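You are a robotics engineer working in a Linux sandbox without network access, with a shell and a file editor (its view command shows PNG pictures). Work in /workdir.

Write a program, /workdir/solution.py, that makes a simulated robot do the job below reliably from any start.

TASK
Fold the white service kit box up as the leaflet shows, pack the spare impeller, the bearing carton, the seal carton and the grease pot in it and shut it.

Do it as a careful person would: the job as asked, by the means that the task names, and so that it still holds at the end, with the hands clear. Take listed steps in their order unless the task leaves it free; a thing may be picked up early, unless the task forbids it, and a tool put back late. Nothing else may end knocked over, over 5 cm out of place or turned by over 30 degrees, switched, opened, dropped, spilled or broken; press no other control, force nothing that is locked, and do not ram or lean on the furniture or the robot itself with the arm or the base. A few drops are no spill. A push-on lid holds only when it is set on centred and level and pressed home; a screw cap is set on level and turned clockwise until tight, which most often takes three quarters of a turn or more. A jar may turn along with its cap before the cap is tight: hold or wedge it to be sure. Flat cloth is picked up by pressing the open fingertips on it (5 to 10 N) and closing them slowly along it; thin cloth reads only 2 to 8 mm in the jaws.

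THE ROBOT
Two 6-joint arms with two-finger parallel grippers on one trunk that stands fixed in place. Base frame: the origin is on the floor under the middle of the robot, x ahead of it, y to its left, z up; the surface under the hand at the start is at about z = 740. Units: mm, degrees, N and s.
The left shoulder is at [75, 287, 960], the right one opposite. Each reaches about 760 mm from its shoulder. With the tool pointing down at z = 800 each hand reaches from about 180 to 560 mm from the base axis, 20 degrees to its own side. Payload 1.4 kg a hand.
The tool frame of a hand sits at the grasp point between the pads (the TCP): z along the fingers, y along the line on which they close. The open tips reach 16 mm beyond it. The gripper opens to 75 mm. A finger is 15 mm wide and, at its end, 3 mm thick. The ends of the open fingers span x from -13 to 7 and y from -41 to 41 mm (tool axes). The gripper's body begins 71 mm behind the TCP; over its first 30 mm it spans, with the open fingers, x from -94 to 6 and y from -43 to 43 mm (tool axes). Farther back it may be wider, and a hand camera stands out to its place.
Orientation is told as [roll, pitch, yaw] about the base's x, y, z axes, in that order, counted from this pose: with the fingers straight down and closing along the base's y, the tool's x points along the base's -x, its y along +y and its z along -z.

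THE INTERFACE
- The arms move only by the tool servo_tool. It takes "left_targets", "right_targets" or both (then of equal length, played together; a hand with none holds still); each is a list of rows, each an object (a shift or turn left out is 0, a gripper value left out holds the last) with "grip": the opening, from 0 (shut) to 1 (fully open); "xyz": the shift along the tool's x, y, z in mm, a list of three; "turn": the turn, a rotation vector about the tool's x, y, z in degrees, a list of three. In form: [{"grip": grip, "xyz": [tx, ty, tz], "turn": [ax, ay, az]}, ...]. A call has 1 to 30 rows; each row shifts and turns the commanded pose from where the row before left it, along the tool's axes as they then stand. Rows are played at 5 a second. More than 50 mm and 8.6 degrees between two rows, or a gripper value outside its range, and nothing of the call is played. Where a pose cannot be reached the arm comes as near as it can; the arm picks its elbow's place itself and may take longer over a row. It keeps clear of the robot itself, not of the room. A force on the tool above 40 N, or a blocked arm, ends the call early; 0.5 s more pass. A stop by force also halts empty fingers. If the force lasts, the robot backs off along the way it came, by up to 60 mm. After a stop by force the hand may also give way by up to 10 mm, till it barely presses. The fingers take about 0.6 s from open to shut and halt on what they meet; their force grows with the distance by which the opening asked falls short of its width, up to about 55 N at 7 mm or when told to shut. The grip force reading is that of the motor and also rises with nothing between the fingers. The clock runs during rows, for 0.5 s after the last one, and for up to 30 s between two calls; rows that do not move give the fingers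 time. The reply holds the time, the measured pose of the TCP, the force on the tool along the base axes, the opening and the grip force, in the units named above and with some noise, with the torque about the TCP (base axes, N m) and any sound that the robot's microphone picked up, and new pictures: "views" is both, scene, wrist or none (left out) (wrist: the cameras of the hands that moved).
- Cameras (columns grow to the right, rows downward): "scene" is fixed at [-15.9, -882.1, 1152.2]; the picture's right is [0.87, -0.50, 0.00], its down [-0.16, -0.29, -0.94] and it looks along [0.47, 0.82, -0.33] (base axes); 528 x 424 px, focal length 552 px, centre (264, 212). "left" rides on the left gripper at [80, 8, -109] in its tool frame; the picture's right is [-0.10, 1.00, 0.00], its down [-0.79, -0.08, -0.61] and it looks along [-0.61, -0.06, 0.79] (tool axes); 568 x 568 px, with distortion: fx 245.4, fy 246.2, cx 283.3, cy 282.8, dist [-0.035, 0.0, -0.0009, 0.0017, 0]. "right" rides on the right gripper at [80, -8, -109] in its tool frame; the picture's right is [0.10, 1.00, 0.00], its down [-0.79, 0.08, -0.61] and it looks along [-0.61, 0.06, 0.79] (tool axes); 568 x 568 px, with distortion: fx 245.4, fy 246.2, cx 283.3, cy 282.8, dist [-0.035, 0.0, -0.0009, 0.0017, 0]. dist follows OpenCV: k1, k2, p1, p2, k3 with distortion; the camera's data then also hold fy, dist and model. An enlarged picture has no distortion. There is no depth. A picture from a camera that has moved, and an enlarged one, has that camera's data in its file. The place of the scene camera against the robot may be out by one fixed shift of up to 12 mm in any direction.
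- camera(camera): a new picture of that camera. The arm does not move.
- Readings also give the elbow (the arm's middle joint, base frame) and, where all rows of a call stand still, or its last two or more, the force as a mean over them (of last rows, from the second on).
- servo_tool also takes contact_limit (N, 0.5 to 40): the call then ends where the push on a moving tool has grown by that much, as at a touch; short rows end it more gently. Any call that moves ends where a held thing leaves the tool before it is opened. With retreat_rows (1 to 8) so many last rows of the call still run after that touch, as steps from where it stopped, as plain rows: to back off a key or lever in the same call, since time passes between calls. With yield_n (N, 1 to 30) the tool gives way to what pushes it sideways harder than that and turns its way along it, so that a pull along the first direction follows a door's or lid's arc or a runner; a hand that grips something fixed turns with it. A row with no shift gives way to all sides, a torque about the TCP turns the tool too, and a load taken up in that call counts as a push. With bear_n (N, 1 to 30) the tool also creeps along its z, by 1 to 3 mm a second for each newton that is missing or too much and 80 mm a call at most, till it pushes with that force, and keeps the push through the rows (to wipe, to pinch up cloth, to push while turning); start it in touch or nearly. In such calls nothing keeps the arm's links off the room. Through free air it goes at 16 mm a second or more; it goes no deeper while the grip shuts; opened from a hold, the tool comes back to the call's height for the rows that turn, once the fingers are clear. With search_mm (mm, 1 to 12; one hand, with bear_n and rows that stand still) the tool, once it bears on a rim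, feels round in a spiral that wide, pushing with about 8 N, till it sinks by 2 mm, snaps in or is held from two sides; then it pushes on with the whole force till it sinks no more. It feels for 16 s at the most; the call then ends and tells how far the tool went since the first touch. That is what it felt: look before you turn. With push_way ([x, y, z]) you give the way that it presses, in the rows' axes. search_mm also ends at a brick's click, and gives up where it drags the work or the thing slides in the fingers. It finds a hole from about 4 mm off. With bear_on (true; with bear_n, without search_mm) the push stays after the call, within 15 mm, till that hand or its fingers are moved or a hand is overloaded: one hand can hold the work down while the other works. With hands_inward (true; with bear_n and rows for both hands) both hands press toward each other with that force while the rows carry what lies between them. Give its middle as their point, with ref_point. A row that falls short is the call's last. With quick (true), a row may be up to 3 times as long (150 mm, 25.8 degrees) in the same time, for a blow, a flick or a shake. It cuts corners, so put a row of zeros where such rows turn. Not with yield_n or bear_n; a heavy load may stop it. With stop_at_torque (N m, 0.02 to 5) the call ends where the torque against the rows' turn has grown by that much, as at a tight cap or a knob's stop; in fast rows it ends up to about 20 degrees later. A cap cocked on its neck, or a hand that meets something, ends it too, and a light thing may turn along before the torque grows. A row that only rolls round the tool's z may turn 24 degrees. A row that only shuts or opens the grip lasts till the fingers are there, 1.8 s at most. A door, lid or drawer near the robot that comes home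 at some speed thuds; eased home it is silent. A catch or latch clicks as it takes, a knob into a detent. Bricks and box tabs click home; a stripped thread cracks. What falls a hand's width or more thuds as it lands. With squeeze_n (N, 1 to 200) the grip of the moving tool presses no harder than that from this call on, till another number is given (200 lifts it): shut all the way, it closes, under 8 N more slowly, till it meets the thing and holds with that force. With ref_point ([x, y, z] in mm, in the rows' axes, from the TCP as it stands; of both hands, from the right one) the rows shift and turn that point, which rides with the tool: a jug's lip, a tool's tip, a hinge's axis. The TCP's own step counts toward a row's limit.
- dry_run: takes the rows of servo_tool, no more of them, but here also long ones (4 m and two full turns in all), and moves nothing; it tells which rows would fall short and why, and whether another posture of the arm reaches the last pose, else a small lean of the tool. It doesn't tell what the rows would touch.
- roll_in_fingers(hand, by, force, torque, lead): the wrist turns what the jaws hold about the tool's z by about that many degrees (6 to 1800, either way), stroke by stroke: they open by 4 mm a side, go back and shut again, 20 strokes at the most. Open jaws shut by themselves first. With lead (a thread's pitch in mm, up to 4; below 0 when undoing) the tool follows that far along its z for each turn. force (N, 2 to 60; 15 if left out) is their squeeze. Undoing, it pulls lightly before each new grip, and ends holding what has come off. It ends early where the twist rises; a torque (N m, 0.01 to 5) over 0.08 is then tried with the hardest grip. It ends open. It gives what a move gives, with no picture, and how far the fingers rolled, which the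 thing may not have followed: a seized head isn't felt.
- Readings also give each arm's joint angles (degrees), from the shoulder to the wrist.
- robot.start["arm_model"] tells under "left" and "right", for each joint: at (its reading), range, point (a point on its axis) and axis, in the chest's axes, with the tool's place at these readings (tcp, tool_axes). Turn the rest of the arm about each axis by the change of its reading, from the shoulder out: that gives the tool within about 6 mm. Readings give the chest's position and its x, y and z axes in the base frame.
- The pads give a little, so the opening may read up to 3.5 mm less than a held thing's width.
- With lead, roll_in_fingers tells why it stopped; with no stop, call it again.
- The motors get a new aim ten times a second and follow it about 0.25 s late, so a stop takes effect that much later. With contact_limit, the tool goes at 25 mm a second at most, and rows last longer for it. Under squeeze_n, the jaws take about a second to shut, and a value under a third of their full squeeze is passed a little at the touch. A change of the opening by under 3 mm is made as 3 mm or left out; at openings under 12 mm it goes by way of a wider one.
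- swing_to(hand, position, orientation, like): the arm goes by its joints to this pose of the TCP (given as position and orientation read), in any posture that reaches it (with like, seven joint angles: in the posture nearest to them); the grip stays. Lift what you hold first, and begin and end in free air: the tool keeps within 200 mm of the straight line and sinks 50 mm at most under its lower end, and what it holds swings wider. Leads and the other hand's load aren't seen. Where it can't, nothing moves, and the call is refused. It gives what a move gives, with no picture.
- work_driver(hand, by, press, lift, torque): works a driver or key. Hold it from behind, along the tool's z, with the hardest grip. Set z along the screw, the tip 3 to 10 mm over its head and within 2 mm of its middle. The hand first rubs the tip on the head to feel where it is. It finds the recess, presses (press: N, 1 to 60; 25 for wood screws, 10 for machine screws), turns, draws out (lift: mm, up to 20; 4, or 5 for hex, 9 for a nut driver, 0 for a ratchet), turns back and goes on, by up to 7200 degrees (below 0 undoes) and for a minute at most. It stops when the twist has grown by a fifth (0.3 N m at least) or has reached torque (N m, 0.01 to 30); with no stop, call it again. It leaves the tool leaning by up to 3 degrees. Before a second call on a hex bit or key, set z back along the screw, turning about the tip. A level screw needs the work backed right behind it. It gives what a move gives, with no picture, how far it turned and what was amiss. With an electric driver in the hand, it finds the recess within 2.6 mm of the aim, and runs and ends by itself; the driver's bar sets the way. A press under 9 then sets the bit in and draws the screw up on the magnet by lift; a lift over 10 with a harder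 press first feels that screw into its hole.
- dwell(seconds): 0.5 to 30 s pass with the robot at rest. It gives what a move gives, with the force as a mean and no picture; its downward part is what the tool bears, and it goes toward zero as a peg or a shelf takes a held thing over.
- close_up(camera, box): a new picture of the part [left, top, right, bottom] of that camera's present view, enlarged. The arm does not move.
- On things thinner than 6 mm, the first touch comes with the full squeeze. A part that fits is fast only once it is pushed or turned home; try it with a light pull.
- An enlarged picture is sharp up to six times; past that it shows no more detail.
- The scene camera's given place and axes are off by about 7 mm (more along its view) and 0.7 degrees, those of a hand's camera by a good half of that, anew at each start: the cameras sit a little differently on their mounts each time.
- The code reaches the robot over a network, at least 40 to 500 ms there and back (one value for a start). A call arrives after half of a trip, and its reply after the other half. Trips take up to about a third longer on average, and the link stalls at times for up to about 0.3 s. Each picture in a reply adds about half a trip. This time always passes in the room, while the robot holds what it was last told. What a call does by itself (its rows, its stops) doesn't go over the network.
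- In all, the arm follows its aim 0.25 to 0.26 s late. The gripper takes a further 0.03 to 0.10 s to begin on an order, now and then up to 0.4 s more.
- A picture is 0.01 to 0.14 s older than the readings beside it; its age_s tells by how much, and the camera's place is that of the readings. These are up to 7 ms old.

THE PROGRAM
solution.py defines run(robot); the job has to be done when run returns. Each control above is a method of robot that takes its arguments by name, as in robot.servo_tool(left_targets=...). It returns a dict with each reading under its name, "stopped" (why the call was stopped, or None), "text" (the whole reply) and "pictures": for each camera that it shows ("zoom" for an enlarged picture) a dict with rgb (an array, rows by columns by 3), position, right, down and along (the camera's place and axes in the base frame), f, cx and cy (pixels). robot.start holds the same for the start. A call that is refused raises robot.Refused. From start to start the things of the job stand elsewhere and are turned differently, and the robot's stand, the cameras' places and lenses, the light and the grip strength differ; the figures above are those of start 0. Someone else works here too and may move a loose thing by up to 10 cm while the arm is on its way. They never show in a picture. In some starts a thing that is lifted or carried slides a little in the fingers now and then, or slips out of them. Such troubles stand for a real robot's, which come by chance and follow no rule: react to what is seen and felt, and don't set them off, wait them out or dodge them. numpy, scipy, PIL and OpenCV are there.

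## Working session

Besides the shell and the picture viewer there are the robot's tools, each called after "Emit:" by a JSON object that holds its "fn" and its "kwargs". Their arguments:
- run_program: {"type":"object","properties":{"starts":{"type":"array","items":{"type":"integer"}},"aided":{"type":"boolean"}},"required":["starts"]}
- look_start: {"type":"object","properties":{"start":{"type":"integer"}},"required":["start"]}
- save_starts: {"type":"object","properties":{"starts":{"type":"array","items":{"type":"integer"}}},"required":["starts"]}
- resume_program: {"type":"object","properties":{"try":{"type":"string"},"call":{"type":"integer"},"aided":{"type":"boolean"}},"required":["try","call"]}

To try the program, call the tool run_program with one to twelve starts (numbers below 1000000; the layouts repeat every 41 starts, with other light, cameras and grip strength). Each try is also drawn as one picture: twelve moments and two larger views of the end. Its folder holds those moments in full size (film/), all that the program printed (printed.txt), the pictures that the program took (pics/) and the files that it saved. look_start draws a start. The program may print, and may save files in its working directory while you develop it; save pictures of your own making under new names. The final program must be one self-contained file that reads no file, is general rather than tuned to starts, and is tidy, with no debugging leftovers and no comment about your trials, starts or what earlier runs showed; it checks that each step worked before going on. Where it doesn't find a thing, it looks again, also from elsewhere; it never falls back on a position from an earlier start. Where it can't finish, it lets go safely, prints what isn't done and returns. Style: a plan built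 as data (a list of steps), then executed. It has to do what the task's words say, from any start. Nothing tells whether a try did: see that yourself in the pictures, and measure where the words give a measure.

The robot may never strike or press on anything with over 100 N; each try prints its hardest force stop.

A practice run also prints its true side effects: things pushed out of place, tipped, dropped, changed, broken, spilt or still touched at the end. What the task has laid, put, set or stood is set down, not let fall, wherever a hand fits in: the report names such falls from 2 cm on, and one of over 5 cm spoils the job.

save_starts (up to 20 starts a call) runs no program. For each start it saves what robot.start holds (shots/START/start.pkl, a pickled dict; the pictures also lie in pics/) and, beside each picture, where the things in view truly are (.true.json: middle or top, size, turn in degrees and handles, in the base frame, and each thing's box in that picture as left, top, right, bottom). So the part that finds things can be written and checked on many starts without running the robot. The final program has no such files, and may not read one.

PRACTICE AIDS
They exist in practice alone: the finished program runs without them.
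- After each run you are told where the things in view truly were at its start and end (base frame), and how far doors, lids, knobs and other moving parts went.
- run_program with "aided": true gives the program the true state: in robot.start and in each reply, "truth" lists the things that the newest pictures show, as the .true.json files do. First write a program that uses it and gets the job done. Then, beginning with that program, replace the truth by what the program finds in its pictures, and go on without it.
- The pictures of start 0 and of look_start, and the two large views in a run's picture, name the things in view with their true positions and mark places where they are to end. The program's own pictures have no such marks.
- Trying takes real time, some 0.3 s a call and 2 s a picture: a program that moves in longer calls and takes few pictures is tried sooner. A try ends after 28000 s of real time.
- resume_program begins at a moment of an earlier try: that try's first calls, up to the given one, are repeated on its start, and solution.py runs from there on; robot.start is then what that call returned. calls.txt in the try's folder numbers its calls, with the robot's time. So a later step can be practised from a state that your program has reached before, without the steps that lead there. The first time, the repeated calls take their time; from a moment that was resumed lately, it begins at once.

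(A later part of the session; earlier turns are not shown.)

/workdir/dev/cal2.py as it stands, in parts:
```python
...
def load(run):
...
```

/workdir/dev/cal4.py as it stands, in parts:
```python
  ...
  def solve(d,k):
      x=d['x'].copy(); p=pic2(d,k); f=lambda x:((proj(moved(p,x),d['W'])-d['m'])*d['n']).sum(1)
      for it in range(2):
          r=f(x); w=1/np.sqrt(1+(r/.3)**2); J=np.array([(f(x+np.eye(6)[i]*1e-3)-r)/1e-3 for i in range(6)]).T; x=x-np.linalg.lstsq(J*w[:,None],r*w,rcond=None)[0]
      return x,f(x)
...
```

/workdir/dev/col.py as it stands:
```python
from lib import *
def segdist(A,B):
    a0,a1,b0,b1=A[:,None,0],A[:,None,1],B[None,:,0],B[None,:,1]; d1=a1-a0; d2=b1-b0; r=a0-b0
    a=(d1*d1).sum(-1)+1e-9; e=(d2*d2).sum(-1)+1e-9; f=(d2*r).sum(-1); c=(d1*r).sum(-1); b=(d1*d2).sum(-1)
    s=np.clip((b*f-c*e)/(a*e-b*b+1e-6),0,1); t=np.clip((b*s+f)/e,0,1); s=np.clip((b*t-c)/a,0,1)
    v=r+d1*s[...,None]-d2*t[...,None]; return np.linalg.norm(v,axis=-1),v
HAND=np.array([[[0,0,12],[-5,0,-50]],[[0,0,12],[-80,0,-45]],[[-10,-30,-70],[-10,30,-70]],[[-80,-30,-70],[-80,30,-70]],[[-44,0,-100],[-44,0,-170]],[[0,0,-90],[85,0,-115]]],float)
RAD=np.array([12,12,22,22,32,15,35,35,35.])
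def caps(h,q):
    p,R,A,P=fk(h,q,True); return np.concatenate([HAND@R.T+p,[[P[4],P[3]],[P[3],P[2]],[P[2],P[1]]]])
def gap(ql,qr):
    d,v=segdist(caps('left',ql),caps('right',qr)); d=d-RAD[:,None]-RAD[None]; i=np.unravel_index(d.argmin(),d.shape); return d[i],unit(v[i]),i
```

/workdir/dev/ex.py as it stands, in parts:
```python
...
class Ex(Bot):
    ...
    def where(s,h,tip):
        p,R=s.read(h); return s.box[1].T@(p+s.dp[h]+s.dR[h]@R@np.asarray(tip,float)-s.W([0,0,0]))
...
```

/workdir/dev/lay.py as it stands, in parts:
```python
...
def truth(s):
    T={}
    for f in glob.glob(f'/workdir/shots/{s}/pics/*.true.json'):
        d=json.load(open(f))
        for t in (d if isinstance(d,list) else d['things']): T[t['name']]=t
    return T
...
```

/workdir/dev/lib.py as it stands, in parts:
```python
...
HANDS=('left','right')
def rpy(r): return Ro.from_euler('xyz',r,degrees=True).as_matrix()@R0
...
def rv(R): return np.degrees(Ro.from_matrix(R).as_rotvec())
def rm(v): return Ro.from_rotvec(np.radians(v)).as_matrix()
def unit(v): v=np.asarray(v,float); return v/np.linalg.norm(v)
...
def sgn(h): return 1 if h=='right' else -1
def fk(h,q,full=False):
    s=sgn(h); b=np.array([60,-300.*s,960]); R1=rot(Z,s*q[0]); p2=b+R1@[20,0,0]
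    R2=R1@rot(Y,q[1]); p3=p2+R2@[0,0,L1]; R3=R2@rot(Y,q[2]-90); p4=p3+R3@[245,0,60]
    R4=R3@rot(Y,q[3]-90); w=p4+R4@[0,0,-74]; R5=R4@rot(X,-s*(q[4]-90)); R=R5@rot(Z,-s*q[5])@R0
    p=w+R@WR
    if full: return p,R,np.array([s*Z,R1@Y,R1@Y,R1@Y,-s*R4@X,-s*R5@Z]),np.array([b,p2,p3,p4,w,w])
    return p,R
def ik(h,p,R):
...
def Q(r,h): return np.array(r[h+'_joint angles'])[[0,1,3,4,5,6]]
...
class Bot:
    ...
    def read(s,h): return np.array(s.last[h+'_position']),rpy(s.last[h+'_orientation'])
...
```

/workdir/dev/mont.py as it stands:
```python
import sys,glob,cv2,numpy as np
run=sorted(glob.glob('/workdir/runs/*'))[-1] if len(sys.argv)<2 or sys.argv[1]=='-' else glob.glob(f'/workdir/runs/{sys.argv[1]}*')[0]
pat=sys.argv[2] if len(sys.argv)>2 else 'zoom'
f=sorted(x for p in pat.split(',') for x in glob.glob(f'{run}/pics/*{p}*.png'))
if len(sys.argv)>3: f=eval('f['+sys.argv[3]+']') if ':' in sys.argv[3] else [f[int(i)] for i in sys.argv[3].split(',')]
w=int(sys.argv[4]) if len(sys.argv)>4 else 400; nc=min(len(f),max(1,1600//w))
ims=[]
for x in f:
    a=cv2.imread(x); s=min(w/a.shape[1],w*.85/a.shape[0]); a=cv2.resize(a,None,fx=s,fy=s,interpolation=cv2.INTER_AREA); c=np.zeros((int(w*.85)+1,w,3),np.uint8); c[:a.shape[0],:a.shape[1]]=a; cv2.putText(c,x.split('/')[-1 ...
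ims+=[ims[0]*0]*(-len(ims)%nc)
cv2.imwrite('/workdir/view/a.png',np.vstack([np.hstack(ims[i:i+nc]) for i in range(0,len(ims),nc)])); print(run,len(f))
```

```bash
cd /workdir/dev; cat > col3.py <<'E'
from col import *
import re
from scipy.optimize import least_squares
def frames(h,q):
    p,R,A,P=fk(h,q,True); s=sgn(h); R4=np.c_[-s*A[4],A[1],np.cross(-s*A[4],A[1])]; x=unit(P[3]-P[2]); R3=np.c_[x,A[1],np.cross(x,A[1])]
    return [(p,R),(P[4],R4),(P[3],R3)]
S=[]
for W,t in pickle.load(open('../runs/018_start9/col.pkl','rb')):
    m=re.findall(r'row (\d+): ([^;]*);',t); w=W['left']; qr=ik('right',*W['right'][0])
    if not m: S.append((frames('left',ik('left',*w[-1])),frames('right',qr),0)); continue
    k,why=min((int(a),b) for a,b in m)
    if k>5 and 'other arm' in why: S.append((frames('left',ik('left',(w[k-1][0]+w[k-2][0])/2,w[k-1][1])),frames('right',qr),1))
FR=[0,0,0,0,0,0,1,1,2]
C0=np.array([[0,0,12,-5,0,-50,8],[0,0,12,-80,0,-45,8],[-10,-25,-70,-10,25,-70,15],[-75,-25,-70,-75,25,-70,15],[-44,0,-100,-44,0,-170,30],[0,0,-100,85,0,-115,12],[45,0,0,70,0,0,35],[0,-10,74,0,10,74,35],[0,0,0,-250,0,0,30]],float)
O=np.array([[[a[f][0] for f in FR] for a in s[:2]] for s in S]); RR=np.array([[[a[f][1] for f in FR] for a in s[:2]] for s in S]); hit=np.array([s[2] for s in S])>0
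def gaps(C):
    E=O[:,:,:,None]+np.einsum('nhcij,cej->nhcei',RR,C[:,:6].reshape(-1,2,3)); A,B=E[:,0],E[:,1]
    a0,a1,b0,b1=A[:,:,None,0],A[:,:,None,1],B[:,None,:,0],B[:,None,:,1]; d1=a1-a0; d2=b1-b0; r=a0-b0
    a=(d1*d1).sum(-1)+1e-9; e=(d2*d2).sum(-1)+1e-9; f=(d2*r).sum(-1); c=(d1*r).sum(-1); b=(d1*d2).sum(-1)
    s=np.clip((b*f-c*e)/(a*e-b*b+1e-6),0,1); t=np.clip((b*s+f)/e,0,1); s=np.clip((b*t-c)/a,0,1)
    return (np.linalg.norm(r+d1*s[...,None]-d2*t[...,None],axis=-1)-C[:,6,None]-C[:,6]).reshape(len(S),-1)
def f(x):
    g=gaps(x.reshape(-1,7)).min(1); return np.r_[np.where(hit,g,np.minimum(g,0)),(x-C0.ravel())*.15]
best=None
for x5 in (1,-1):
    C0[6,[0,3]]=45*x5,70*x5; o=least_squares(f,C0.ravel(),loss='soft_l1',f_scale=4,max_nfev=40); C=o.x.reshape(-1,7); G=gaps(C); g=G.min(1)
    print(o.cost,np.percentile(g[hit],[0,10,50,90,100]),g[~hit].min()); print(C.round()); print(np.bincount(np.r_[G[hit].argmin(1)//9,G[hit].argmin(1)%9]))
E
time python3 col3.py
```

```text
672.8506624688512 [-7.69 -3.32  0.37  3.94 11.38] -5.292787357370571
[[  11.    3.  -29.   10.   14.  -50.    5.]
 [  15.    5.   17.  -83.    8.  -38.    1.]
 [  -6.  -50.  -78.   -5.   56.  -63.    1.]
 [ -90.  -44.  -61.  -88.   39.  -61.    2.]
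 [ -57.   -1. -112.  -40.    3. -181.   29.]
 [  -1.   -8. -108.   99.    2. -122.    1.]
 [  67.    2.   27.   68.    1.  -11.   30.]
 [  -4.    1.   72.   -1.    1.   72.   50.]
 [   0.    2.    2. -250.    3.    2.   22.]]
[  1  14   9  30  33  22 140  40   1]
3495.908715351233 [-29.23 -11.54   0.69  15.33  49.  ] -16.64737579307127
[[  23.    5.   23.   -1.   -3.  -51.    1.]
 [  18.  -16.   13.  -78.   -4.  -41.    1.]
 [ -24.  -44.  -38.  -17.   22.  -81.    2.]
 [ -82.  -40.  -89.  -94.   31.  -77.    1.]
 [ -49.   -5. -147.  -52.    4. -158.   59.]
 [  -1.   -2. -102.   85.  -15. -130.    0.]
 [ -42.    3.   -5.  -50.   29.    3.   21.]
 [  21.  -29.   64.   13.   28.   76.   43.]
 [  -0.    8.    2. -250.    7.    2.   13.]]
[  4  11   7  27 138  26   2  74   1]
real	0m16.925s
user	0m22.309s
sys	0m1.539s
```

```bash
cd /workdir
python3 dev/mont.py 016_start0 zoom : 500; cp view/a.png view/b.png;  python3 dev/mont.py 016_start20 zoom : 500; python3 -c "
import cv2,numpy as np
cv2.imwrite('view/a.png',np.vstack([cv2.imread('view/b.png'),cv2.imread('view/a.png')]))"; ls runs/016_start0/pics/*zoom*.json | head -1 | xargs cat
```

```text
/workdir/runs/016_start0 2
/workdir/runs/016_start20 2
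{"position": [283.6, 76.2, 923.0], "right": [0.0955, 0.9502, -0.2968], "down": [0.6113, 0.1794, 0.7708], "along": [0.7857, -0.255, -0.5637], "f": 593.4, "cx": 280.9, "cy": 377.6, "age_s": 0.115}
```

View /workdir/view/a.png

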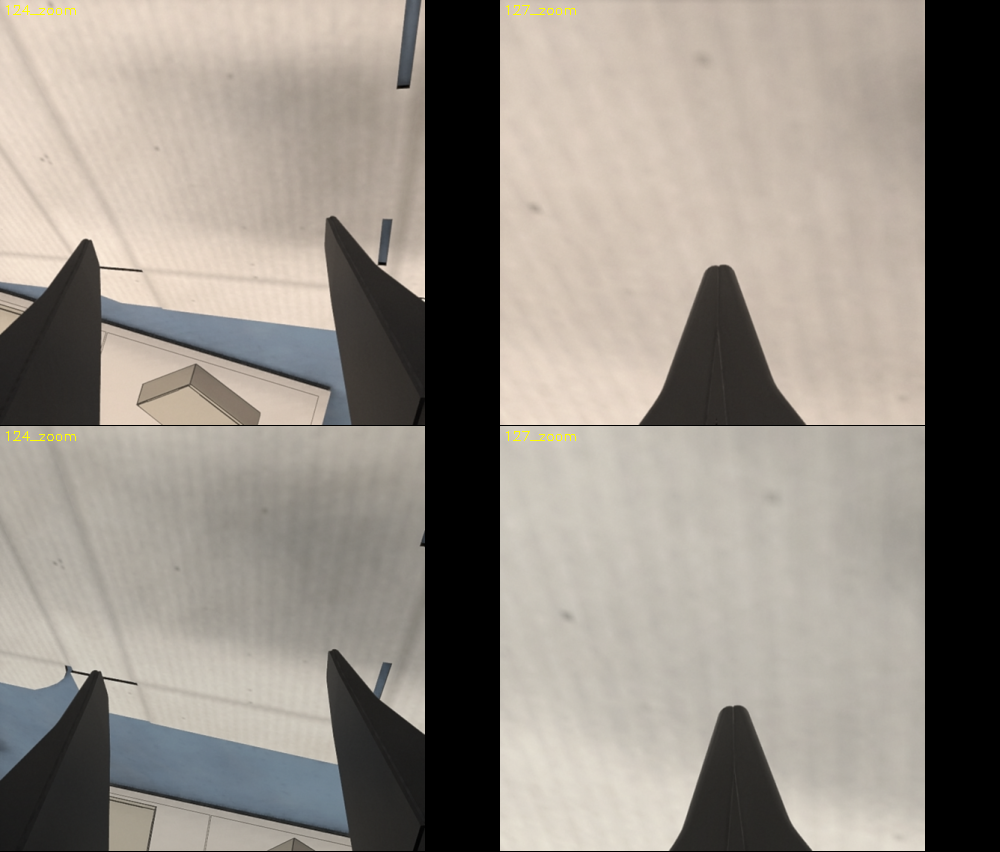

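```bash
cd /workdir/dev; cat > t6.py <<'E'
from lib import *
M={0:[-1.9,.4,1.85,0,-.15,0],11:[-2.95,3,-5.45,-.05,.2,0],20:[3.05,-1.3,-1.5,-.4,-.45,0]}
for s,m in M.items():
    st,log=pickle.load(open(f'../runs/016_start{s}/log.pkl','rb')); r=[r for c,r in log if 'zoom' in r][0]; pic=r['pictures']['zoom']
    p,R=np.array(r['left_position']),rpy(r['left_orientation']); cam=R.T@(pic['position']-p); A=R.T@np.c_[pic['right'],pic['down'],pic['along']]
    g=pic['rgb'].astype(float).max(2); n,lab,stt,_=cv2.connectedComponentsWithStats(cv2.morphologyEx((g<110).astype(np.uint8),cv2.MORPH_OPEN,np.ones((5,5))))
    T=[]
    for half in (slice(0,284),slice(284,568)):
        k=np.bincount(lab[-5,half][lab[-5,half]>0]).argmax(); ys,xs=np.nonzero(lab[:,half]==k); t=ys<=ys.min()+4; T.append([xs[t].mean()+half.start,ys.min()-.5])
    D=[rm(m[3:])@A@[(u-pic['cx'])/pic['f'],(v-pic['cy'])/pic['f'],1] for u,v in T]; c=cam+m[:3]
    print(s,cam.round(1),r['left_gripper_width'],T,[(c+d*(16-c[2])/d[2]).round(1) for d in D])
E
python3 t6.py | sed 's/np.float64//g'
```

```text
0 [  80.3    7.9 -110.7] 75.1 [[(115.27868852459017), (319.5)], [(443.43859649122805), (288.5)]] [array([  3.7, -40.6,  16. ]), array([ 4.6, 39.8, 16. ])]
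11 [  80.1    7.7 -109.6] 75.0 [[(110.48387096774194), (303.5)], [(426.43859649122805), (275.5)]] [array([  4.7, -40.2,  16. ]), array([ 4.8, 39.3, 16. ])]
20 [  79.     7.5 -111. ] 75.0 [[(127.41269841269842), (326.5)], [(446.0), (298.5)]] [array([  2.4, -40.6,  16. ]), array([ 2.2, 40.5, 16. ])]
```

```bash
cd /workdir/dev
cat > t7.py <<'E'
from lib import *
import glob
for run in sorted(glob.glob('../runs/01[0-6]*')):
    try: st,log=pickle.load(open(run+'/log.pkl','rb'))
    except Exception: continue
    prev=None
    for c,r in log:
        if 'zoom' in r or 'tag' in r: continue
        o=''
        for h in HANDS:
            ref=prev if r['stopped'] else r
            lag=np.linalg.norm(c[h][0]-ref[h+'_position']); a=np.linalg.norm(rv(c[h][1].T@rpy(ref[h+'_orientation'])))
            if lag>25 and (prev is None or np.linalg.norm(c[h][0]-pc[h][0])>.1): o+=f' {h} lag {lag:.0f} {a:.0f}deg dq {(ik(h,*c[h])-Q(ref,h)).round()} F {np.linalg.norm(r[h+"_wrist_force"]):.0f}'
        if o: print(run[8:11],round(r['time']-prev['time'],1),o,'STOP' if r['stopped'] else '')
        prev=r; pc=c
E
python3 t7.py | awk 'length<200' | tail -42
```

```text
010 0.9  right lag 82 27deg dq [ -2.   8.   5. -39.  17. -10.] F 2 
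010 0.9  right lag 82 27deg dq [ -2.   8.   5. -39.  17. -10.] F 1 
010 0.9  right lag 80 27deg dq [ -2.   7.   6. -39.  17. -10.] F 1 
010 1.7  right lag 68 17deg dq [ -2.   7.   5. -31.   8. -10.] F 1 
010 1.9  right lag 68 18deg dq [ -2.   5.   4. -29.   8. -10.] F 1 
010 1.9  right lag 75 17deg dq [ -2.   7.   2. -29.   7. -10.] F 2 
010 2.0  right lag 53 19deg dq [ -0.   6.   8. -31.  12.  -6.] F 3 
011 5.0  left lag 140 26deg dq [ 0.  8.  5. 11.  6.  2.] F 25 
011 4.7  right lag 49 10deg dq [-2.  1. -2. -7.  5. -3.] F 10 
011 1.1  right lag 59 11deg dq [-2. -1. -3. -7.  6. -3.] F 8 
011 1.1  right lag 68 13deg dq [-2. -3. -3. -6.  6. -3.] F 7 
011 1.1  right lag 69 13deg dq [-2. -3. -3. -6.  6. -2.] F 8 
011 1.1  right lag 69 13deg dq [-1. -3. -3. -6.  6. -2.] F 8 
012 4.9  left lag 137 25deg dq [ 0.  8.  5. 11.  6.  2.] F 25 
012 4.7  right lag 64 12deg dq [-2.  1. -3. -9.  5. -3.] F 10 
012 1.8  right lag 93 17deg dq [-2. -4. -3. -8.  5. -3.] F 1 STOP
013 4.9  left lag 137 25deg dq [ 0.  8.  5. 11.  6.  2.] F 25 
013 4.7  right lag 53 10deg dq [-1.  1. -3. -7.  4. -3.] F 8 
013 0.9  right lag 81 14deg dq [-2. -3. -3. -7.  4. -3.] F 6 
013 0.9  right lag 78 14deg dq [-1. -3. -3. -7.  4. -2.] F 8 
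013 1.0  right lag 55 9deg dq [-1. -2. -2. -4.  3. -1.] F 3 
013 1.5  right lag 58 6deg dq [ 4. -3.  7.  0. -1.  6.] F 2 
013 2.5  right lag 25 4deg dq [-1.  3. -2. -5.  1. -2.] F 15 
014 4.9  right lag 84 12deg dq [ 0.  7.  3.  2.  1. -1.] F 23 
014 1.5  left lag 49 2deg dq [-6. -2.  7. -2.  0. -8.] F 1 
015 4.7  right lag 76 9deg dq [ 0.  7.  3. -2.  5. -2.] F 20 
015 2.1  left lag 29 6deg dq [ 1.  1. -1. -4. -4.  2.] F 5 
015 1.0  left lag 43 8deg dq [ 1. -2. -2. -3. -4.  2.] F 4 
015 0.9  left lag 43 8deg dq [ 1. -2. -2. -3. -4.  2.] F 4 
015 0.9  left lag 43 8deg dq [ 1. -2. -2. -3. -4.  2.] F 5 
015 0.9  left lag 42 8deg dq [ 1. -2. -2. -3. -4.  2.] F 4 
015 0.9  left lag 42 8deg dq [ 1. -2. -2. -3. -3.  2.] F 5 
015 0.9  left lag 42 8deg dq [ 1. -2. -2. -3. -3.  2.] F 5 
015 0.9  left lag 41 7deg dq [ 1. -2. -2. -3. -3.  2.] F 4 
015 1.0  left lag 40 7deg dq [ 2. -2. -2. -3. -2.  2.] F 5 
015 1.0  left lag 39 7deg dq [ 2. -2. -2. -3. -2.  2.] F 5 
015 0.9  left lag 37 6deg dq [ 1. -1. -2. -3. -2.  2.] F 5 
015 1.6  left lag 34 3deg dq [-6. -3.  7. -5. -2. -7.] F 2 
016 2.2  left lag 52 9deg dq [-0.  2.  3.  5.  2.  0.] F 6 
016 2.4  left lag 94 17deg dq [-0.  4.  4.  9.  5. -1.] F 14 
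016 2.8  left lag 133 26deg dq [ 1.  5.  5. 16.  1. -1.] F 6 STOP
016 2.8  left lag 62 11deg dq [-0.  3.  3.  6.  2. -1.] F 8 
```

```bash
mkdir -p /workdir/src /workdir/dev/ck; cd /workdir/src; cat > p1_geometry.py <<'E'
from dataclasses import dataclass, field, replace

import cv2
import numpy as np
from scipy.ndimage import gaussian_filter, map_coordinates
from scipy.spatial.transform import Rotation

# --------------------------------------------------------------------------- geometry

X, Y, Z = np.eye(3)
HANDS = ("left", "right")
TABLE = 740.0
DOWN = np.diag([-1.0, 1.0, -1.0])       # tool axes at orientation [0, 0, 0]


class Trouble(Exception):
    """A step did not go as planned."""


def sind(a):
    return np.sin(np.radians(a))


def cosd(a):
    return np.cos(np.radians(a))


def atand(y, x):
    return np.degrees(np.arctan2(y, x))


def norm(v):
    return np.linalg.norm(v, axis=-1)


def unit(v):
    v = np.asarray(v, float)
    return v / (norm(v)[..., None] + 1e-12)


def cross(a, b):
    a, b = np.asarray(a, float), np.asarray(b, float)
    return a[..., [1, 2, 0]] * b[..., [2, 0, 1]] - a[..., [2, 0, 1]] * b[..., [1, 2, 0]]


def turn(axis, degrees):
    """Rotation matrix about a unit axis."""
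    x, y, z = axis
    c, s = cosd(degrees), sind(degrees)
    k = 1 - c
    return np.array([[c + x * x * k, x * y * k - z * s, x * z * k + y * s],
                     [y * x * k + z * s, c + y * y * k, y * z * k - x * s],
                     [z * x * k - y * s, z * y * k + x * s, c + z * z * k]])


def spin(vector):
    """Rotation matrix of a rotation vector in degrees."""
    return turn(unit(vector), norm(vector))


def rotvec(matrix):
    return Rotation.from_matrix(matrix).as_rotvec(degrees=True)


def tool_axes(along, toward):
    """Tool axes with z along `along` and x as near to `toward` as can be."""
    z = unit(along)
    x = unit(toward - z * (z @ toward))
    return np.c_[x, cross(z, x), z]


def segment_gaps(a, b):
    """Distances between all segments of a and all of b (each n x 2 x 3)."""
    da, db = (a[:, 1] - a[:, 0])[:, None], (b[:, 1] - b[:, 0])[None]
    r = a[:, None, 0] - b[None, :, 0]
    aa, bb, ab = (da * da).sum(-1) + 1e-9, (db * db).sum(-1) + 1e-9, (da * db).sum(-1)
    ar, br = (da * r).sum(-1), (db * r).sum(-1)
    s = np.clip((ab * br - ar * bb) / (aa * bb - ab * ab + 1e-6), 0, 1)
    t = np.clip((ab * s + br) / bb, 0, 1)
    s = np.clip((ab * t - ar) / aa, 0, 1)
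    return norm(r + da * s[..., None] - db * t[..., None])


# --------------------------------------------------------------------------- the arms

LIMITS = np.array([[-148, 173], [-88, 118], [26, 175], [-88, 88], [2, 178], [-118, 118.0]])
WRIST_TO_TCP = np.array([44, 0, 166.3])
UPPER_ARM, FOREARM, FOREARM_BEND = 264.0, np.hypot(245, 60), atand(60, 245)
STIFFNESS = np.radians([80, 80, 80, 10, 10, 10.0])          # N m a degree
FLEX = np.array([0.08, 0.06, 0.06, 0.55, 0.55, 0.55])       # degrees a N m, beyond the motors
BACKLASH = np.array([0.19, 0.07, 0.0, 0.02, 0.09, 0.05])    # degrees
FULL_OPENING = 75.0
TIP = 16.0                                                  # the fingertips' z in the tool frame


def side_of(hand):
    return 1 if hand == "right" else -1


def shoulder(hand):
    return np.array([60, -300.0 * side_of(hand), 960])


def chain(hand, q):
    """TCP, tool axes, joint axes and points on them, for six joint angles."""
    s, base = side_of(hand), shoulder(hand)
    r1 = turn(Z, s * q[0])
    p2 = base + r1[:, 0] * 20
    p3 = p2 + r1 @ turn(Y, q[1])[:, 2] * UPPER_ARM
    p4 = p3 + r1 @ turn(Y, q[1] + q[2] - 90) @ [245, 0, 60]
    r4 = r1 @ turn(Y, q[1] + q[2] + q[3] - 180)
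    wrist = p4 - r4[:, 2] * 74
    r5 = r4 @ turn(X, -s * (q[4] - 90))
    axes = r5 @ turn(Z, -s * q[5]) @ DOWN
    joints = np.array([s * Z, r1[:, 1], r1[:, 1], r1[:, 1], -s * r4[:, 0], -s * r5[:, 2]])
    return wrist + axes @ WRIST_TO_TCP, axes, joints, np.array([base, p2, p3, p4, wrist, wrist])


def joints_for(hand, p, axes):
    """Joint angles for a tool pose; beyond the arm's length the elbow comes out straight."""
    s = side_of(hand)
    w = p - axes @ WRIST_TO_TCP - shoulder(hand)
    heading = atand(w[1], w[0])
    m = turn(Z, -heading) @ axes @ DOWN
    pitch = atand(m[0, 2], m[2, 2])
    r, z = np.hypot(w[0], w[1]) - 20 + 74 * sind(pitch), w[2] + 74 * cosd(pitch)
    c = (r * r + z * z - UPPER_ARM ** 2 - FOREARM ** 2) / (2 * UPPER_ARM * FOREARM)
    bend = np.degrees(np.arccos(np.clip(c, -1, 1)))
    q2 = atand(r, z) - atand(FOREARM * sind(bend), UPPER_ARM + FOREARM * cosd(bend))
    q3 = bend + FOREARM_BEND
    roll = np.degrees(np.arcsin(np.clip(m[1, 2], -1, 1)))
    return np.array([s * heading, q2, q3, pitch - q2 - q3 + 180, 90 + s * roll,
                     -s * atand(m[1, 0], m[1, 1])])


def joint_room(q):
    return min((q - LIMITS[:, 0]).min(), (LIMITS[:, 1] - q).min())


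def weight_torque(links):
    """The torque of the arm's own weight at each joint, N m."""
    _, axes, joints, at = links
    centres = np.array([(at[1] + at[2]) / 2, (at[2] + at[3]) / 2, (at[3] + at[4]) / 2,
                        at[4] + axes @ [0, 0, 20], at[4] + axes @ [8, 0, 85]])
    borne = np.triu(np.ones((6, 5)), -1) * [1.5, 1.0, 0.45, 0.4, 0.7] * 9.8e-3
    levers = borne @ centres - borne.sum(1)[:, None] * at
    return (cross(levers, -Z) * joints).sum(1)


def friction(links):
    """How far each joint trails its command in motion, and its resting bias, in degrees."""
    reach = np.hypot(*(links[3][4] - links[3][0])[:2])
    return np.array([0.3, 0.3 + reach / 330, 1.0, 1.0, 1.05, 1.1]), np.array([0, 0.05, 0.4, -0.1, 0.1, 0])


def arm_capsules(hand, q, opening):
    """The arm as segments with radii: two fingers of four segments each, then hand and links."""
    p, axes, joints, at = chain(hand, q)
    parts = []
    for s in (-1, 1):
        y = s * opening / 2
        parts += [[(3, y + s * 2, 14), (0, y + s * 7, -45), 4], [(-3, y + s * 2, 14), (-36, y + s * 4, -17), 3],
                  [(-36, y + s * 4, -17), (-88, y + s * 6, -42), 6], [(-8, y + s * 4, -5), (-25, y + s * 9, -45), 7]]
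    parts += [[(-5, -42, -68), (-5, 42, -68), 12], [(-45, -42, -68), (-45, 42, -68), 12],
              [(-84, -42, -62), (-84, 42, -62), 10], [(-46, 0, -110), (-43, 0, -180), 30],
              [(0, 0, -105), (86, 0, -118), 8], [(86, -8, -116), (86, 8, -116), 14]]
    segments = np.array([part[:2] for part in parts], float) @ axes.T + p
    out, up = -side_of(hand) * joints[4], unit(at[3] - at[4])
    links = [[at[4] + 68 * out - 10 * up, at[4] + 68 * out + 27 * up], [at[3], at[3]], [at[3], at[2]], [at[2], at[1]]]
    return np.concatenate([segments, links]), np.array([part[2] for part in parts] + [31, 48, 26, 32.0])


def body_room(segments, radii):
    """Clearance from the robot's own platform and trunk."""
    x, z = segments[:-2, :, 0], segments[:-2, :, 2]
    platform = np.hypot(np.maximum(x - 172, 0), np.maximum(z - 868, 0))
    return (np.minimum(platform, x - 105) - radii[:-2, None]).min()


# --------------------------------------------------------------------------- the box

CARD = 3.0


@dataclass
class Panel:
    """A panel of the flat blank: u to the box's right, v toward the lid, from the base's middle."""
    name: str
    parent: str
    outline: list           # the first two points lie on the crease
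    creases: tuple = (0,)   # the outline's sides that are creases; the others are cut

    def __post_init__(self):
        self.outline = np.array(self.outline, float)
        flat = np.c_[self.outline, np.full(len(self.outline), CARD / 2)]
        self.hinge = (flat[0] + flat[1]) / 2
        along, inward = unit(flat[1] - flat[0]), flat.mean(0) - self.hinge
        self.out = unit(inward - along * (inward @ along))
        self.axis = cross(self.out, Z)
        sides = np.roll(flat, -1, 0) - flat
        self.normals = unit(cross(sides, Z)) * np.sign(cross(sides[0], inward)[2])
        self.corners = flat


def both_ways(half):
    """A whole outline from its right half, which begins on the crease."""
    return [(-half[0][0], half[0][1])] + half + [(-u, v) for u, v in half[:0:-1]]


def make_panels():
    panels = [
        Panel("base", None, both_ways([(96.5, -86.6), (96.5, 86.5)]), (0, 1, 2, 3)),
        Panel("front wall", "base", both_ways([(96.5, -86.6), (96.5, -137.7)]), (0, 2)),
        Panel("wall top", "front wall", both_ways([(94.5, -137.7), (94, -144.5)]), (0, 2)),
        Panel("inner wall", "wall top", both_ways([(94, -144.5), (90.8, -192.8)])),
        Panel("back wall", "base", both_ways([(96.5, 86.5), (96.5, 137.5)]), (0, 2)),
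        Panel("lid", "back wall", both_ways([(92, 137.5), (92, 300.4)]), (0, 1, 2, 3)),
        Panel("flap", "lid", both_ways([(86.7, 300.4), (75.1, 343)]))]
    wing = [(92, 299.5), (92, 143), (99.7, 145.5), (108.1, 151.1), (116.9, 160.4), (125.1, 173.4),
            (134.2, 190.6), (134.1, 283.5)]
    ear = [(145.4, 83), (98.7, 83), (98.7, 142.2), (135.7, 142.2), (145.4, 122)]
    for name, s in (("right", 1), ("left", -1)):
        panels += [
            Panel(name + " side", "base", np.array([(96.5, -83), (96.5, 83), (147.4, 83), (147.4, -83)]) * [s, 1], (0, 1, 3)),
            Panel(name + " front ear", name + " side", np.array(ear) * [s, -1]),
            Panel(name + " back ear", name + " side", np.array(ear) * [s, 1]),
            Panel(name + " wing", "lid", np.array(wing) * [s, 1])]
    return panels


PANELS = make_panels()
INDEX = {panel.name: i for i, panel in enumerate(PANELS)}


class Box:
    """The box with its place on the table (x, y, yaw) and its creases' angles."""

    def __init__(self, place, angles):
        self.place, self.angles = np.array(place, float), np.array(angles, float)
        self.axes = turn(Z, place[2])
        self.origin = np.array([place[0], place[1], TABLE])
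        turns, shifts = [self.axes], [self.origin]
        for panel, angle in zip(PANELS[1:], self.angles[1:]):
            i, fold = INDEX[panel.parent], turn(panel.axis, angle)
            turns.append(turns[i] @ fold)
            shifts.append(shifts[i] + turns[i] @ (panel.hinge - fold @ panel.hinge))
        self.turns, self.shifts = np.array(turns), np.array(shifts)

    def angle(self, name):
        return self.angles[INDEX[name]]

    def folded(self, angles):
        changed = self.angles.copy()
        for name, angle in angles.items():
            changed[INDEX[name]] = angle
        return Box(self.place, changed)

    def point(self, uvz, panel="base"):
        i = INDEX[panel]
        return np.asarray(uvz, float) @ self.turns[i].T + self.shifts[i]

    def way(self, uvz, panel="base"):
        return self.turns[INDEX[panel]] @ np.asarray(uvz, float)

    def local(self, point):
        return (point - self.origin) @ self.axes

    def first_hit(self, eye, points):
        """For each ray from the eye, where it meets a panel: 1 is at the point, inf is never."""
        nearest = np.full(len(points), np.inf)
        for panel, r, shift in zip(PANELS, self.turns, self.shifts):
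            start, ray = (eye - shift) @ r, (points - eye) @ r
            t = (CARD / 2 - start[2]) / np.where(abs(ray[:, 2]) < 1e-6, 1e-6, ray[:, 2])
            hit = start + ray * t[:, None]
            inside = (hit @ panel.normals.T <= (panel.corners * panel.normals).sum(1)).all(1)
            nearest = np.where(inside & (t > 0), np.minimum(nearest, t), nearest)
        return nearest

    def distance(self, points, skip=()):
        """Distance of each point from the card."""
        nearest = np.full(len(points), np.inf)
        for panel, r, shift in zip(PANELS, self.turns, self.shifts):
            if panel.name not in skip:
                local = (points - shift) @ r
                beyond = (local @ panel.normals.T - (panel.corners * panel.normals).sum(1)).max(1)
                nearest = np.minimum(nearest, np.hypot(np.maximum(beyond, 0), local[:, 2] - CARD / 2))
        return nearest - CARD / 2
E
cat > p2_sight.py <<'E'


# --------------------------------------------------------------------------- seeing

def rim_samples():
    """Points along the panels' rims: place, outward normal, panel and whether the rim is cut."""
    rims = []
    for i, panel in enumerate(PANELS):
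        for k, (a, b) in enumerate(zip(panel.corners, np.roll(panel.corners, -1, 0))):
            rims.append((a, b, panel.normals[k], i, k not in panel.creases))
    for s in (-1, 1):
        rims.append(([36 * s, -79, CARD / 2], [70 * s, -79, CARD / 2], -Y, 0, True))
    samples = []
    for a, b, normal, i, cut in rims:
        a, b = np.array(a, float), np.array(b, float)
        count = int((norm(b - a) - 3) / 5)
        for t in (np.arange(count) + 0.8) / (count + 0.6):
            p = a + (b - a) * t
            on_tab = PANELS[i].name == "inner wall" and p[1] < -192 and 33 < abs(p[0]) < 73
            if not on_tab:
                samples.append((p, normal, i, cut))
    return [np.array(column) for column in zip(*samples)]


def lineage():
    """For each panel, the creases that move it."""
    table = np.zeros((len(PANELS), len(PANELS)), bool)
    for i, panel in enumerate(PANELS[1:], 1):
        table[i] = table[INDEX[panel.parent]]
        table[i, i] = True
    return table


RIM, RIM_NORMAL, RIM_PANEL, RIM_CUT = rim_samples()
MOVED_BY = lineage()


class View:
    """A picture with its camera's place."""

    def __init__(self, picture):
        self.rgb = np.asarray(picture["rgb"], np.float32)
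        self.eye = np.array(picture["position"], float)
        self.axes = np.c_[picture["right"], picture["down"], picture["along"]]
        self.focal = np.array([picture["f"], picture.get("fy", picture["f"])])
        self.centre = np.array([picture["cx"], picture["cy"]])
        self.dist = picture.get("dist", [0] * 5)
        self.size = np.array(self.rgb.shape[1::-1])
        self.hidden = None      # capsules of the arms when the picture was taken

    def project(self, points):
        d = (points - self.eye) @ self.axes
        x, y = np.moveaxis(d[..., :2] / np.maximum(d[..., 2:], 1), -1, 0)
        k1, k2, p1, p2, _ = self.dist
        rr = np.minimum(x * x + y * y, 4)
        gain = 1 + k1 * rr + k2 * rr * rr
        bent = [x * gain + 2 * p1 * x * y + p2 * (rr + 2 * x * x), y * gain + p1 * (rr + 2 * y * y) + 2 * p2 * x * y]
        return np.stack(bent, -1) * self.focal + self.centre

    def rays(self, pixels):
        matrix = np.array([[self.focal[0], 0, self.centre[0]], [0, self.focal[1], self.centre[1]], [0, 0, 1]])
        xy = cv2.undistortPoints(np.array(pixels, float).reshape(-1, 1, 2), matrix, np.array(self.dist, float))[:, 0]
        return np.c_[xy, np.ones(len(xy))] @ self.axes.T

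    def on_level(self, pixels, z):
        rays = self.rays(pixels)
        return self.eye + rays * ((z - self.eye[2]) / rays[:, 2:])

    def shows(self, points, border=0):
        d, pixels = points - self.eye, self.project(points)
        ahead = d @ self.axes[:, 2] > np.maximum(20, 0.5 * norm(d))
        return ahead & (pixels > border).all(-1) & (pixels < self.size - 1 - border).all(-1)

    def behind_arm(self, points, spare=4):
        segments, radii = self.hidden
        ends = np.stack([self.eye + unit(points - self.eye) * 35, points], 1)
        return (segment_gaps(ends, segments) < radii + spare).any(1)


def visible_rims(view, box):
    """The rim points that should show as a step from bright card to something darker."""
    turns = box.turns[RIM_PANEL]
    points = np.einsum("nij,nj->ni", turns, RIM) + box.shifts[RIM_PANEL]
    out, up = np.einsum("nij,nj->ni", turns, RIM_NORMAL), turns[:, :, 2]
    sight = unit(view.eye - points)
    facing = (sight * up).sum(1)
    points = points + up * np.sign(facing)[:, None] * CARD / 2
    distance = norm(view.eye - points)
    seen = view.shows(points, 8) & (abs(facing) > 0.17)
    seen &= box.first_hit(view.eye, points - 2 * out) > 1 - 2 / distance
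    dark_edge = RIM_CUT & ((sight * out).sum(1) * CARD * view.focal[0] / distance > 0.9)
    beyond = points + 3.5 * unit(out - sight * (sight * out).sum(1)[:, None])
    seen &= dark_edge | np.isinf(box.first_hit(view.eye, beyond)) | (RIM_CUT & (RIM_PANEL == 0))
    seen[seen] = ~view.behind_arm(points[seen])
    return np.flatnonzero(seen), points[seen], out[seen], cross(up, out)[seen]


def rim_steps(view, points, out, along, reach):
    """Look across each rim for the step: pixel normal, offset of the step and its strength."""
    pixels = view.project(points)
    tangent = unit(view.project(points + along) - pixels)
    normal = tangent[:, ::-1] * [1, -1]
    normal *= np.sign(((view.project(points + out) - pixels) * normal).sum(1))[:, None]
    if not hasattr(view, "red"):
        view.red = gaussian_filter(view.rgb[..., 0], 0.6)
        view.bright = max(np.percentile(view.red, 97), 120)
    span = int(np.ceil(reach.max())) + 2
    offsets = np.arange(-2 * span, 2 * span + 1) / 2
    spots = pixels[:, None] + normal[:, None] * offsets[None, :, None]
    red = map_coordinates(view.red, [spots[..., 1], spots[..., 0]], order=1, mode="nearest")
    inner, offsets = red[:, :-4], offsets[2:-2]
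    step = (inner - red[:, 4:]) / (inner + 20) * (inner > 0.55 * view.bright)
    best = (np.minimum(step, 0.3 + 0.1 * step) * np.exp(-(offsets / reach[:, None]) ** 2)
            * (abs(offsets) <= reach[:, None])).argmax(1)
    rows = np.arange(len(best))
    for _ in range(2):
        best = np.clip(best, 1, len(offsets) - 2)
        best = best - 1 + np.stack([step[rows, best + k] for k in (-1, 0, 1)]).argmax(0)
    best = np.clip(best, 1, len(offsets) - 2)
    a, b, c = (step[rows, best + k] for k in (-1, 0, 1))
    return normal, offsets[best] + np.clip(0.25 * (a - c) / (a - 2 * b + c - 1e-6), -0.5, 0.5), b


ARM_SPREAD = [0.6, 0.7, 0.8, 1.8, 1.5, 2.8,     # joint offsets, degrees
              2, 2, 2, 0.6, 1.2,                # shift and tilt of the shoulder
              3, 3, 3.5, 0.3, 0.3, 0.3]         # shift and turn of the camera on its mount
SLOT = {"left": slice(0, 17), "right": slice(17, 34), "scene": slice(34, 40)}
PLACE, ANGLES = slice(40, 43), slice(43, 43 + len(PANELS))
SILHOUETTE_TIP = np.array([3.7, FULL_OPENING / 2 + 2.5, TIP])


class Belief:
    """A Kalman filter over the errors of the arms and cameras and the state of the box."""

    def __init__(self):
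        self.x = np.zeros(ANGLES.stop)
        self.cov = np.diag(np.r_[ARM_SPREAD * 2, [9] * 3, [0.7] * 3, [8, 8, 3], [0.03] * len(PANELS)] ** 2)

    @property
    def box(self):
        return Box(self.x[PLACE], self.x[ANGLES])

    def loosen(self, index, value, spread):
        if value is not None:
            self.x[index] = value
        self.cov[index, :] = self.cov[:, index] = 0
        self.cov[index, index] = spread ** 2

    def expect(self, name, angle, spread):
        self.loosen(ANGLES.start + INDEX[name], angle, spread)

    def nudged(self, shift, yaw):
        """The box may have slid by about this much."""
        self.cov[PLACE, PLACE] += np.diag([shift, shift, yaw]) ** 2

    def true_pose(self, hand, q, x=None):
        """Where the tool is when the links stand at the angles q, offsets aside."""
        errors = (self.x if x is None else x)[SLOT[hand]]
        p, axes = chain(hand, q + errors[:6])[:2]
        tilt = spin([*errors[9:11], 0])
        return shoulder(hand) + errors[6:9] + tilt @ (p - shoulder(hand)), tilt @ axes

    def link_angles(self, hand, p, axes):
        """The inverse of true_pose."""
        errors = self.x[SLOT[hand]]
        tilt = spin([*errors[9:11], 0]).T
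        return joints_for(hand, shoulder(hand) + tilt @ (p - shoulder(hand) - errors[6:9]), tilt @ axes) - errors[:6]

    def camera(self, name, q, mount, x):
        """A camera's true place and axes; mount is its stated pose on the tool or in the room."""
        errors = x[SLOT[name]][-6:]
        p, axes = (np.zeros(3), np.eye(3)) if name == "scene" else self.true_pose(name, q, x)
        return p + axes @ (mount[0] + errors[:3]), axes @ spin(errors[3:]) @ mount[1]

    def absorb(self, jacobian, prior, change, information):
        """Take in a fit whose parameters had this prior covariance and moved by `change`."""
        gain = self.cov @ jacobian.T
        self.x += gain @ np.linalg.solve(prior, change)
        self.cov -= gain @ np.linalg.solve(np.eye(len(prior)) + information @ prior, information) @ gain.T
        self.cov = (self.cov + self.cov.T) / 2

    def see_fingers(self, hand, view, mount):
        """The two open fingertips in the hand's own picture tell how its camera sits."""
        dark = cv2.morphologyEx((view.rgb.max(2) < 100).astype(np.uint8), cv2.MORPH_OPEN, np.ones((5, 5)))
        labels = cv2.connectedComponents(dark)[1]
        local = View.__new__(View)
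        local.__dict__ = dict(view.__dict__)

        def pixels(x):
            errors = x[SLOT[hand]][-6:]
            local.eye, local.axes = mount[0] + errors[:3], spin(errors[3:]) @ mount[1]
            return local.project(SILHOUETTE_TIP * [[1, -1, 1], [1, 1, 1]]).ravel()

        found, middle = [], view.size[0] // 2
        for half, left in ((labels[:, :middle], 0), (labels[:, middle:], middle)):
            root = half[-5][half[-5] > 0]
            if not len(root):
                return False
            rows, columns = np.nonzero(half == np.bincount(root).argmax())
            found += [columns[rows <= rows.min() + 4].mean() + left, rows.min() - 0.5]
        miss = found - pixels(self.x)
        jacobian = np.array([pixels(self.x + 0.01 * e) - pixels(self.x) for e in np.eye(len(self.x))]).T * 100
        total = jacobian @ self.cov @ jacobian.T + np.eye(4) * 1.5 ** 2
        if miss @ np.linalg.solve(total, miss) > 25:
            return False
        gain = self.cov @ jacobian.T @ np.linalg.inv(total)
        self.x += gain @ miss
        self.cov -= gain @ jacobian @ self.cov
        return True

    def see_box(self, name, view, q, mount, sweep=()):
        """Fit the box's rims to a picture; returns, by panel, the rim points looked for and found."""
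        eye, axes = self.camera(name, q, mount, self.x)
        jacobian = np.zeros((9 + len(PANELS), len(self.x)))
        jacobian[6:, PLACE.start:] = np.eye(3 + len(PANELS))
        for i in range(SLOT[name].start, SLOT[name].stop):
            moved = self.camera(name, q, mount, self.x + 0.01 * np.eye(len(self.x))[i])
            jacobian[:6, i] = np.r_[moved[0] - eye, rotvec(moved[1] @ axes.T)] * 100
        noise = np.r_[[0.5] * 3, [0.12] * 3, [0.02] * 3, [0.02] * len(PANELS)] ** 2
        prior = jacobian @ self.cov @ jacobian.T + np.diag(noise)
        start = np.r_[np.zeros(6), self.x[PLACE.start:]]
        y, spread, inverse = start.copy(), prior, np.linalg.inv(prior)
        view.eye, view.axes = eye, axes
        for panel in sweep:
            y[9 + INDEX[panel]] = self.best_angle(view, Box(y[6:9], y[9:]), panel)
            spread = spread.copy()
            spread[9 + INDEX[panel], 9 + INDEX[panel]] = 9
        for share in (0.3, 0.4, 0.5, 0.6, 1, 1, 1):
            view.eye, view.axes = eye + y[:3], spin(y[3:6]) @ axes
            box = Box(y[6:9], y[9:])
            index, points, out, along = visible_rims(view, box)
            if len(index) < 12:
                return None
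            pixels = view.project(points)
            gradient = np.stack([view.project(points + 0.1 * e) - pixels for e in np.eye(3)], -1) * 10
            motion = np.einsum("nij,nkj->nki", gradient, self.rim_motion(view, box, index, points))
            tangent = unit(view.project(points + along) - pixels)
            across = np.einsum("nki,ni->nk", motion, tangent[:, ::-1] * [1, -1])
            doubt = np.sqrt(np.einsum("nk,kl,nl->n", across, spread, across))
            scale = np.maximum(norm(gradient[:, 0]), 1)
            normal, offset, strength = rim_steps(view, points, out, along, np.clip(2.5 * doubt + 1.5 * scale, 3, 45))
            across = np.einsum("nki,ni->nk", motion, normal)
            sigma = scale * np.where(RIM_CUT[index], 0.9, 2.5)
            move = np.zeros(len(y))
            for width in (3, 1.5, 0.8, 0.5, 0.4):
                miss = (offset - across @ move) / (0.5 * sigma + 0.5 * doubt * max(width - 0.5, 0))
                weight = (strength > 0.1) / sigma ** 2 / (1 + miss ** 2) ** 2
                information = across.T @ (across * weight[:, None])
                move = np.linalg.solve(information + inverse, across.T @ (weight * offset) + inverse @ (start - y))
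            y += move
            spread = (1 - share) ** 2 * spread + np.linalg.inv(information + inverse)
        good = (strength > 0.1) & (abs(offset - across @ move) < 0.9 * sigma)
        view.marks = points, good
        if good.sum() < max(12, 0.4 * len(good)):
            return None
        self.absorb(jacobian, prior, y - start, information)
        panels = RIM_PANEL[index]
        return {panel.name: ((panels == i).sum(), good[panels == i].sum()) for i, panel in enumerate(PANELS)}

    @staticmethod
    def rim_motion(view, box, index, points):
        """How rim points move against the camera with each parameter of the fit."""
        count, degree = len(points), np.pi / 180
        hinges = np.array([box.point(panel.hinge, panel.name) for panel in PANELS])
        axes = np.array([box.way(panel.axis, panel.name) for panel in PANELS])
        return np.concatenate([
            np.broadcast_to(-np.eye(3), (count, 3, 3)),
            -cross(np.eye(3)[None], (points - view.eye)[:, None]) * degree,
            np.broadcast_to(np.eye(3)[:2], (count, 2, 3)),
            cross(Z, points - box.origin)[:, None] * degree,
            cross(axes[None], points[:, None] - hinges) * degree * MOVED_BY[RIM_PANEL[index]][..., None]], 1)

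    @staticmethod
    def best_angle(view, box, panel):
        """Search a crease's whole range for the angle at which the most rim shows."""
        angles, scores = np.arange(0, 131, 2.5), []
        for angle in angles:
            index, points, out, along = visible_rims(view, box.folded({panel: angle}))
            mine = MOVED_BY[RIM_PANEL[index], INDEX[panel]] & RIM_CUT[index]
            score = 0
            if mine.any():
                reach = np.maximum(2, 2.2 * view.focal[0] / norm(points[mine] - view.eye))
                _, offset, strength = rim_steps(view, points[mine], out[mine], along[mine], reach)
                score = ((strength > 0.1) * (1 - 0.3 * abs(offset) / reach) - 0.35).sum()
            scores.append(score)
        return angles[np.argmax(scores)] if max(scores) > 3 else box.angle(panel)
E
head -8 ../runs/016_start20/calls.txt; tail -4 ../runs/016_start20/calls.txt
```

```text
1 0.2 s dry_run
2 3.6 s servo_tool
3 3.9 s dry_run
4 7.1 s servo_tool
5 7.3 s camera
6 7.7 s dry_run
7 12.0 s servo_tool
8 12.3 s camera
105 147.7 s servo_tool
106 148.0 s close_up
107 148.3 s camera
108 148.8 s dry_run
```

```bash
cd /workdir/dev; cat > build.py <<'E'
import glob,sys
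def source(): return ''.join(open(f).read() for f in sorted(glob.glob('/workdir/src/p*.py')))
if __name__=='__main__':
    open('/workdir/dev/core.py','w').write(source())
E
python3 build.py; cat > t8.py <<'E'
import pickle,time,lib,lay
from core import *
A=pickle.load(open('cal2.pkl','rb'))
for s,(box,D) in zip((0,11,20),A):
    st,log=pickle.load(open(f'../runs/016_start{s}/log.pkl','rb')); b=Belief(); t=lay.truth(s)['white service kit box']
    b.x[PLACE]=t['centre'][0]+5,t['centre'][1]-6,t['yaw']+2; h='left'
    def prep(c,r,pic):
        p,R=np.array(r[h+'_position']),lib.rpy(r[h+'_orientation']); v=View(pic); mount=(R.T@(v.eye-p),R.T@v.axes); q=joints_for(h,p,R)
        q=q+FLEX*weight_torque(chain(h,q))-BACKLASH*np.clip((joints_for(h,*c[h])-q)/.3,-1,1); v.hidden=arm_capsules(h,q,r[h+'_gripper_width']); return v,q,mount
    c,r=[(c,r) for c,r in log if 'zoom' in r][0]; v,q,m=prep(c,r,r['pictures']['zoom']); print(b.see_fingers(h,v,m),b.x[11:17].round(1))
    o=[];t0=time.time()
    for (c,r),d in zip([(c,r) for c,r in log if 'tag' in r],D):
        if r['tag']=='load': break
        v,q,m=prep(c,r,r['pictures'][h]); before=b.box.local(b.true_pose(h,q)[0]); res=b.see_box(h,v,q,m)
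        # tool pose from this picture's camera fit
        e=b.x[11:17]; R=v.axes@(spin(e[3:])@m[1]).T; p=b.box.local(v.eye-R@(m[0]+e[:3]))
        o.append(f'{norm(p-before):.1f}({v.marks[1].sum()}/{len(v.marks[1])})' if res else 'X')
    print(' '.join(o),time.time()-t0); print(b.x[:17].round(1),b.x[PLACE].round(1),t['centre'],t['yaw'])
E
python3 t8.py
```

```text
True [-2.8  0.7  2.  -0.1 -0.   0.2]
16.6(224/261) 6.9(179/217) 0.8(106/123) 0.5(170/194) 1.2(85/100) 1.0(101/110) 0.4(127/142) 0.6(140/171) 0.4(130/167) 0.9(121/162) 0.5(185/223) 0.5(98/120) 0.6(156/202) 0.2(160/201) 0.7(169/195) 0.6(94/110) 0.4(123/139) 0.6(156/178) 0.4(129/167) 0.7(174/195) 0.4(165/186) 0.3(89/122) 0.3(140/184) 0.4(151/197) 0.9(137/206) 0.3(162/189) 0.4(235/280) 0.4(233/264) 0.6(167/190) 0.6(198/225) 1.0358283519744873
[-0.2  0.3  0.4 -0.8 -0.7 -2.5  0.4 -0.5 -1.9  0.3 -1.4 -2.5  0.9  2.1 -0.  -0.1  0.3] [ 427.3   19.8 -175.4] [428.0, 18.0, 741.0] -175.0
True [-2.9  3.3 -5.6 -0.1 -0.1 -0. ]
14.1(169/212) 2.8(121/143) 2.3(146/194) 1.2(164/184) 0.1(123/145) 0.3(101/128) 0.2(104/126) 0.7(102/122) 1.1(111/136) 0.3(177/224) 0.4(87/180) 0.4(122/147) 1.0(173/186) 1.0(169/188) 0.3(107/152) 0.3(165/191) 0.6(97/117) 0.4(142/178) 0.7(109/137) 0.2(181/203) 0.4(210/226) 0.3(152/170) 0.9(66/79) 0.7(171/208) 0.6(70/93) 0.6(90/123) 0.3(147/166) 0.2(166/198) 0.5(141/176) 0.5(105/118) 1.0283830165863037
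[ 0.1  0.3  0.3 -1.9  0.3 -2.   0.  -0.5 -1.8 -0.1 -1.3 -3.2  3.3 -5.4 -0.1  0.1  0.2] [372.5 -56.6 167.1] [368.0, -59.0, 741.0] 167.0
True [ 2.1 -0.4 -0.2 -0.   0.   0. ]
13.5(192/239) 0.2(101/117) 1.5(167/185) 1.7(176/206) 0.8(177/214) 0.5(174/201) 0.5(174/199) 1.0(111/147) 0.6(94/166) 1.7(71/77) 0.5(164/189) 0.8(148/167) 1.1(144/201) 1.1(164/204) 0.4(215/249) 0.2(171/206) 0.7(130/170) 0.6(137/160) 0.4(112/151) 0.6(134/165) 1.0(136/171) 0.4(108/140) 0.2(129/142) 0.2(139/149) 0.4(175/216) 0.6(122/153) 0.5(162/194) 0.5(144/174) 0.6(156/182) 0.7(108/125) 1.0662858486175537
[-0.1 -0.4  0.  -1.2 -0.2  2.4  0.  -0.3 -3.1  0.3 -0.7  2.7 -1.5 -0.4 -0.4 -0.4  0. ] [ 315.3  -22.9 -177.1] [311.0, -22.0, 741.0] -177.0
```

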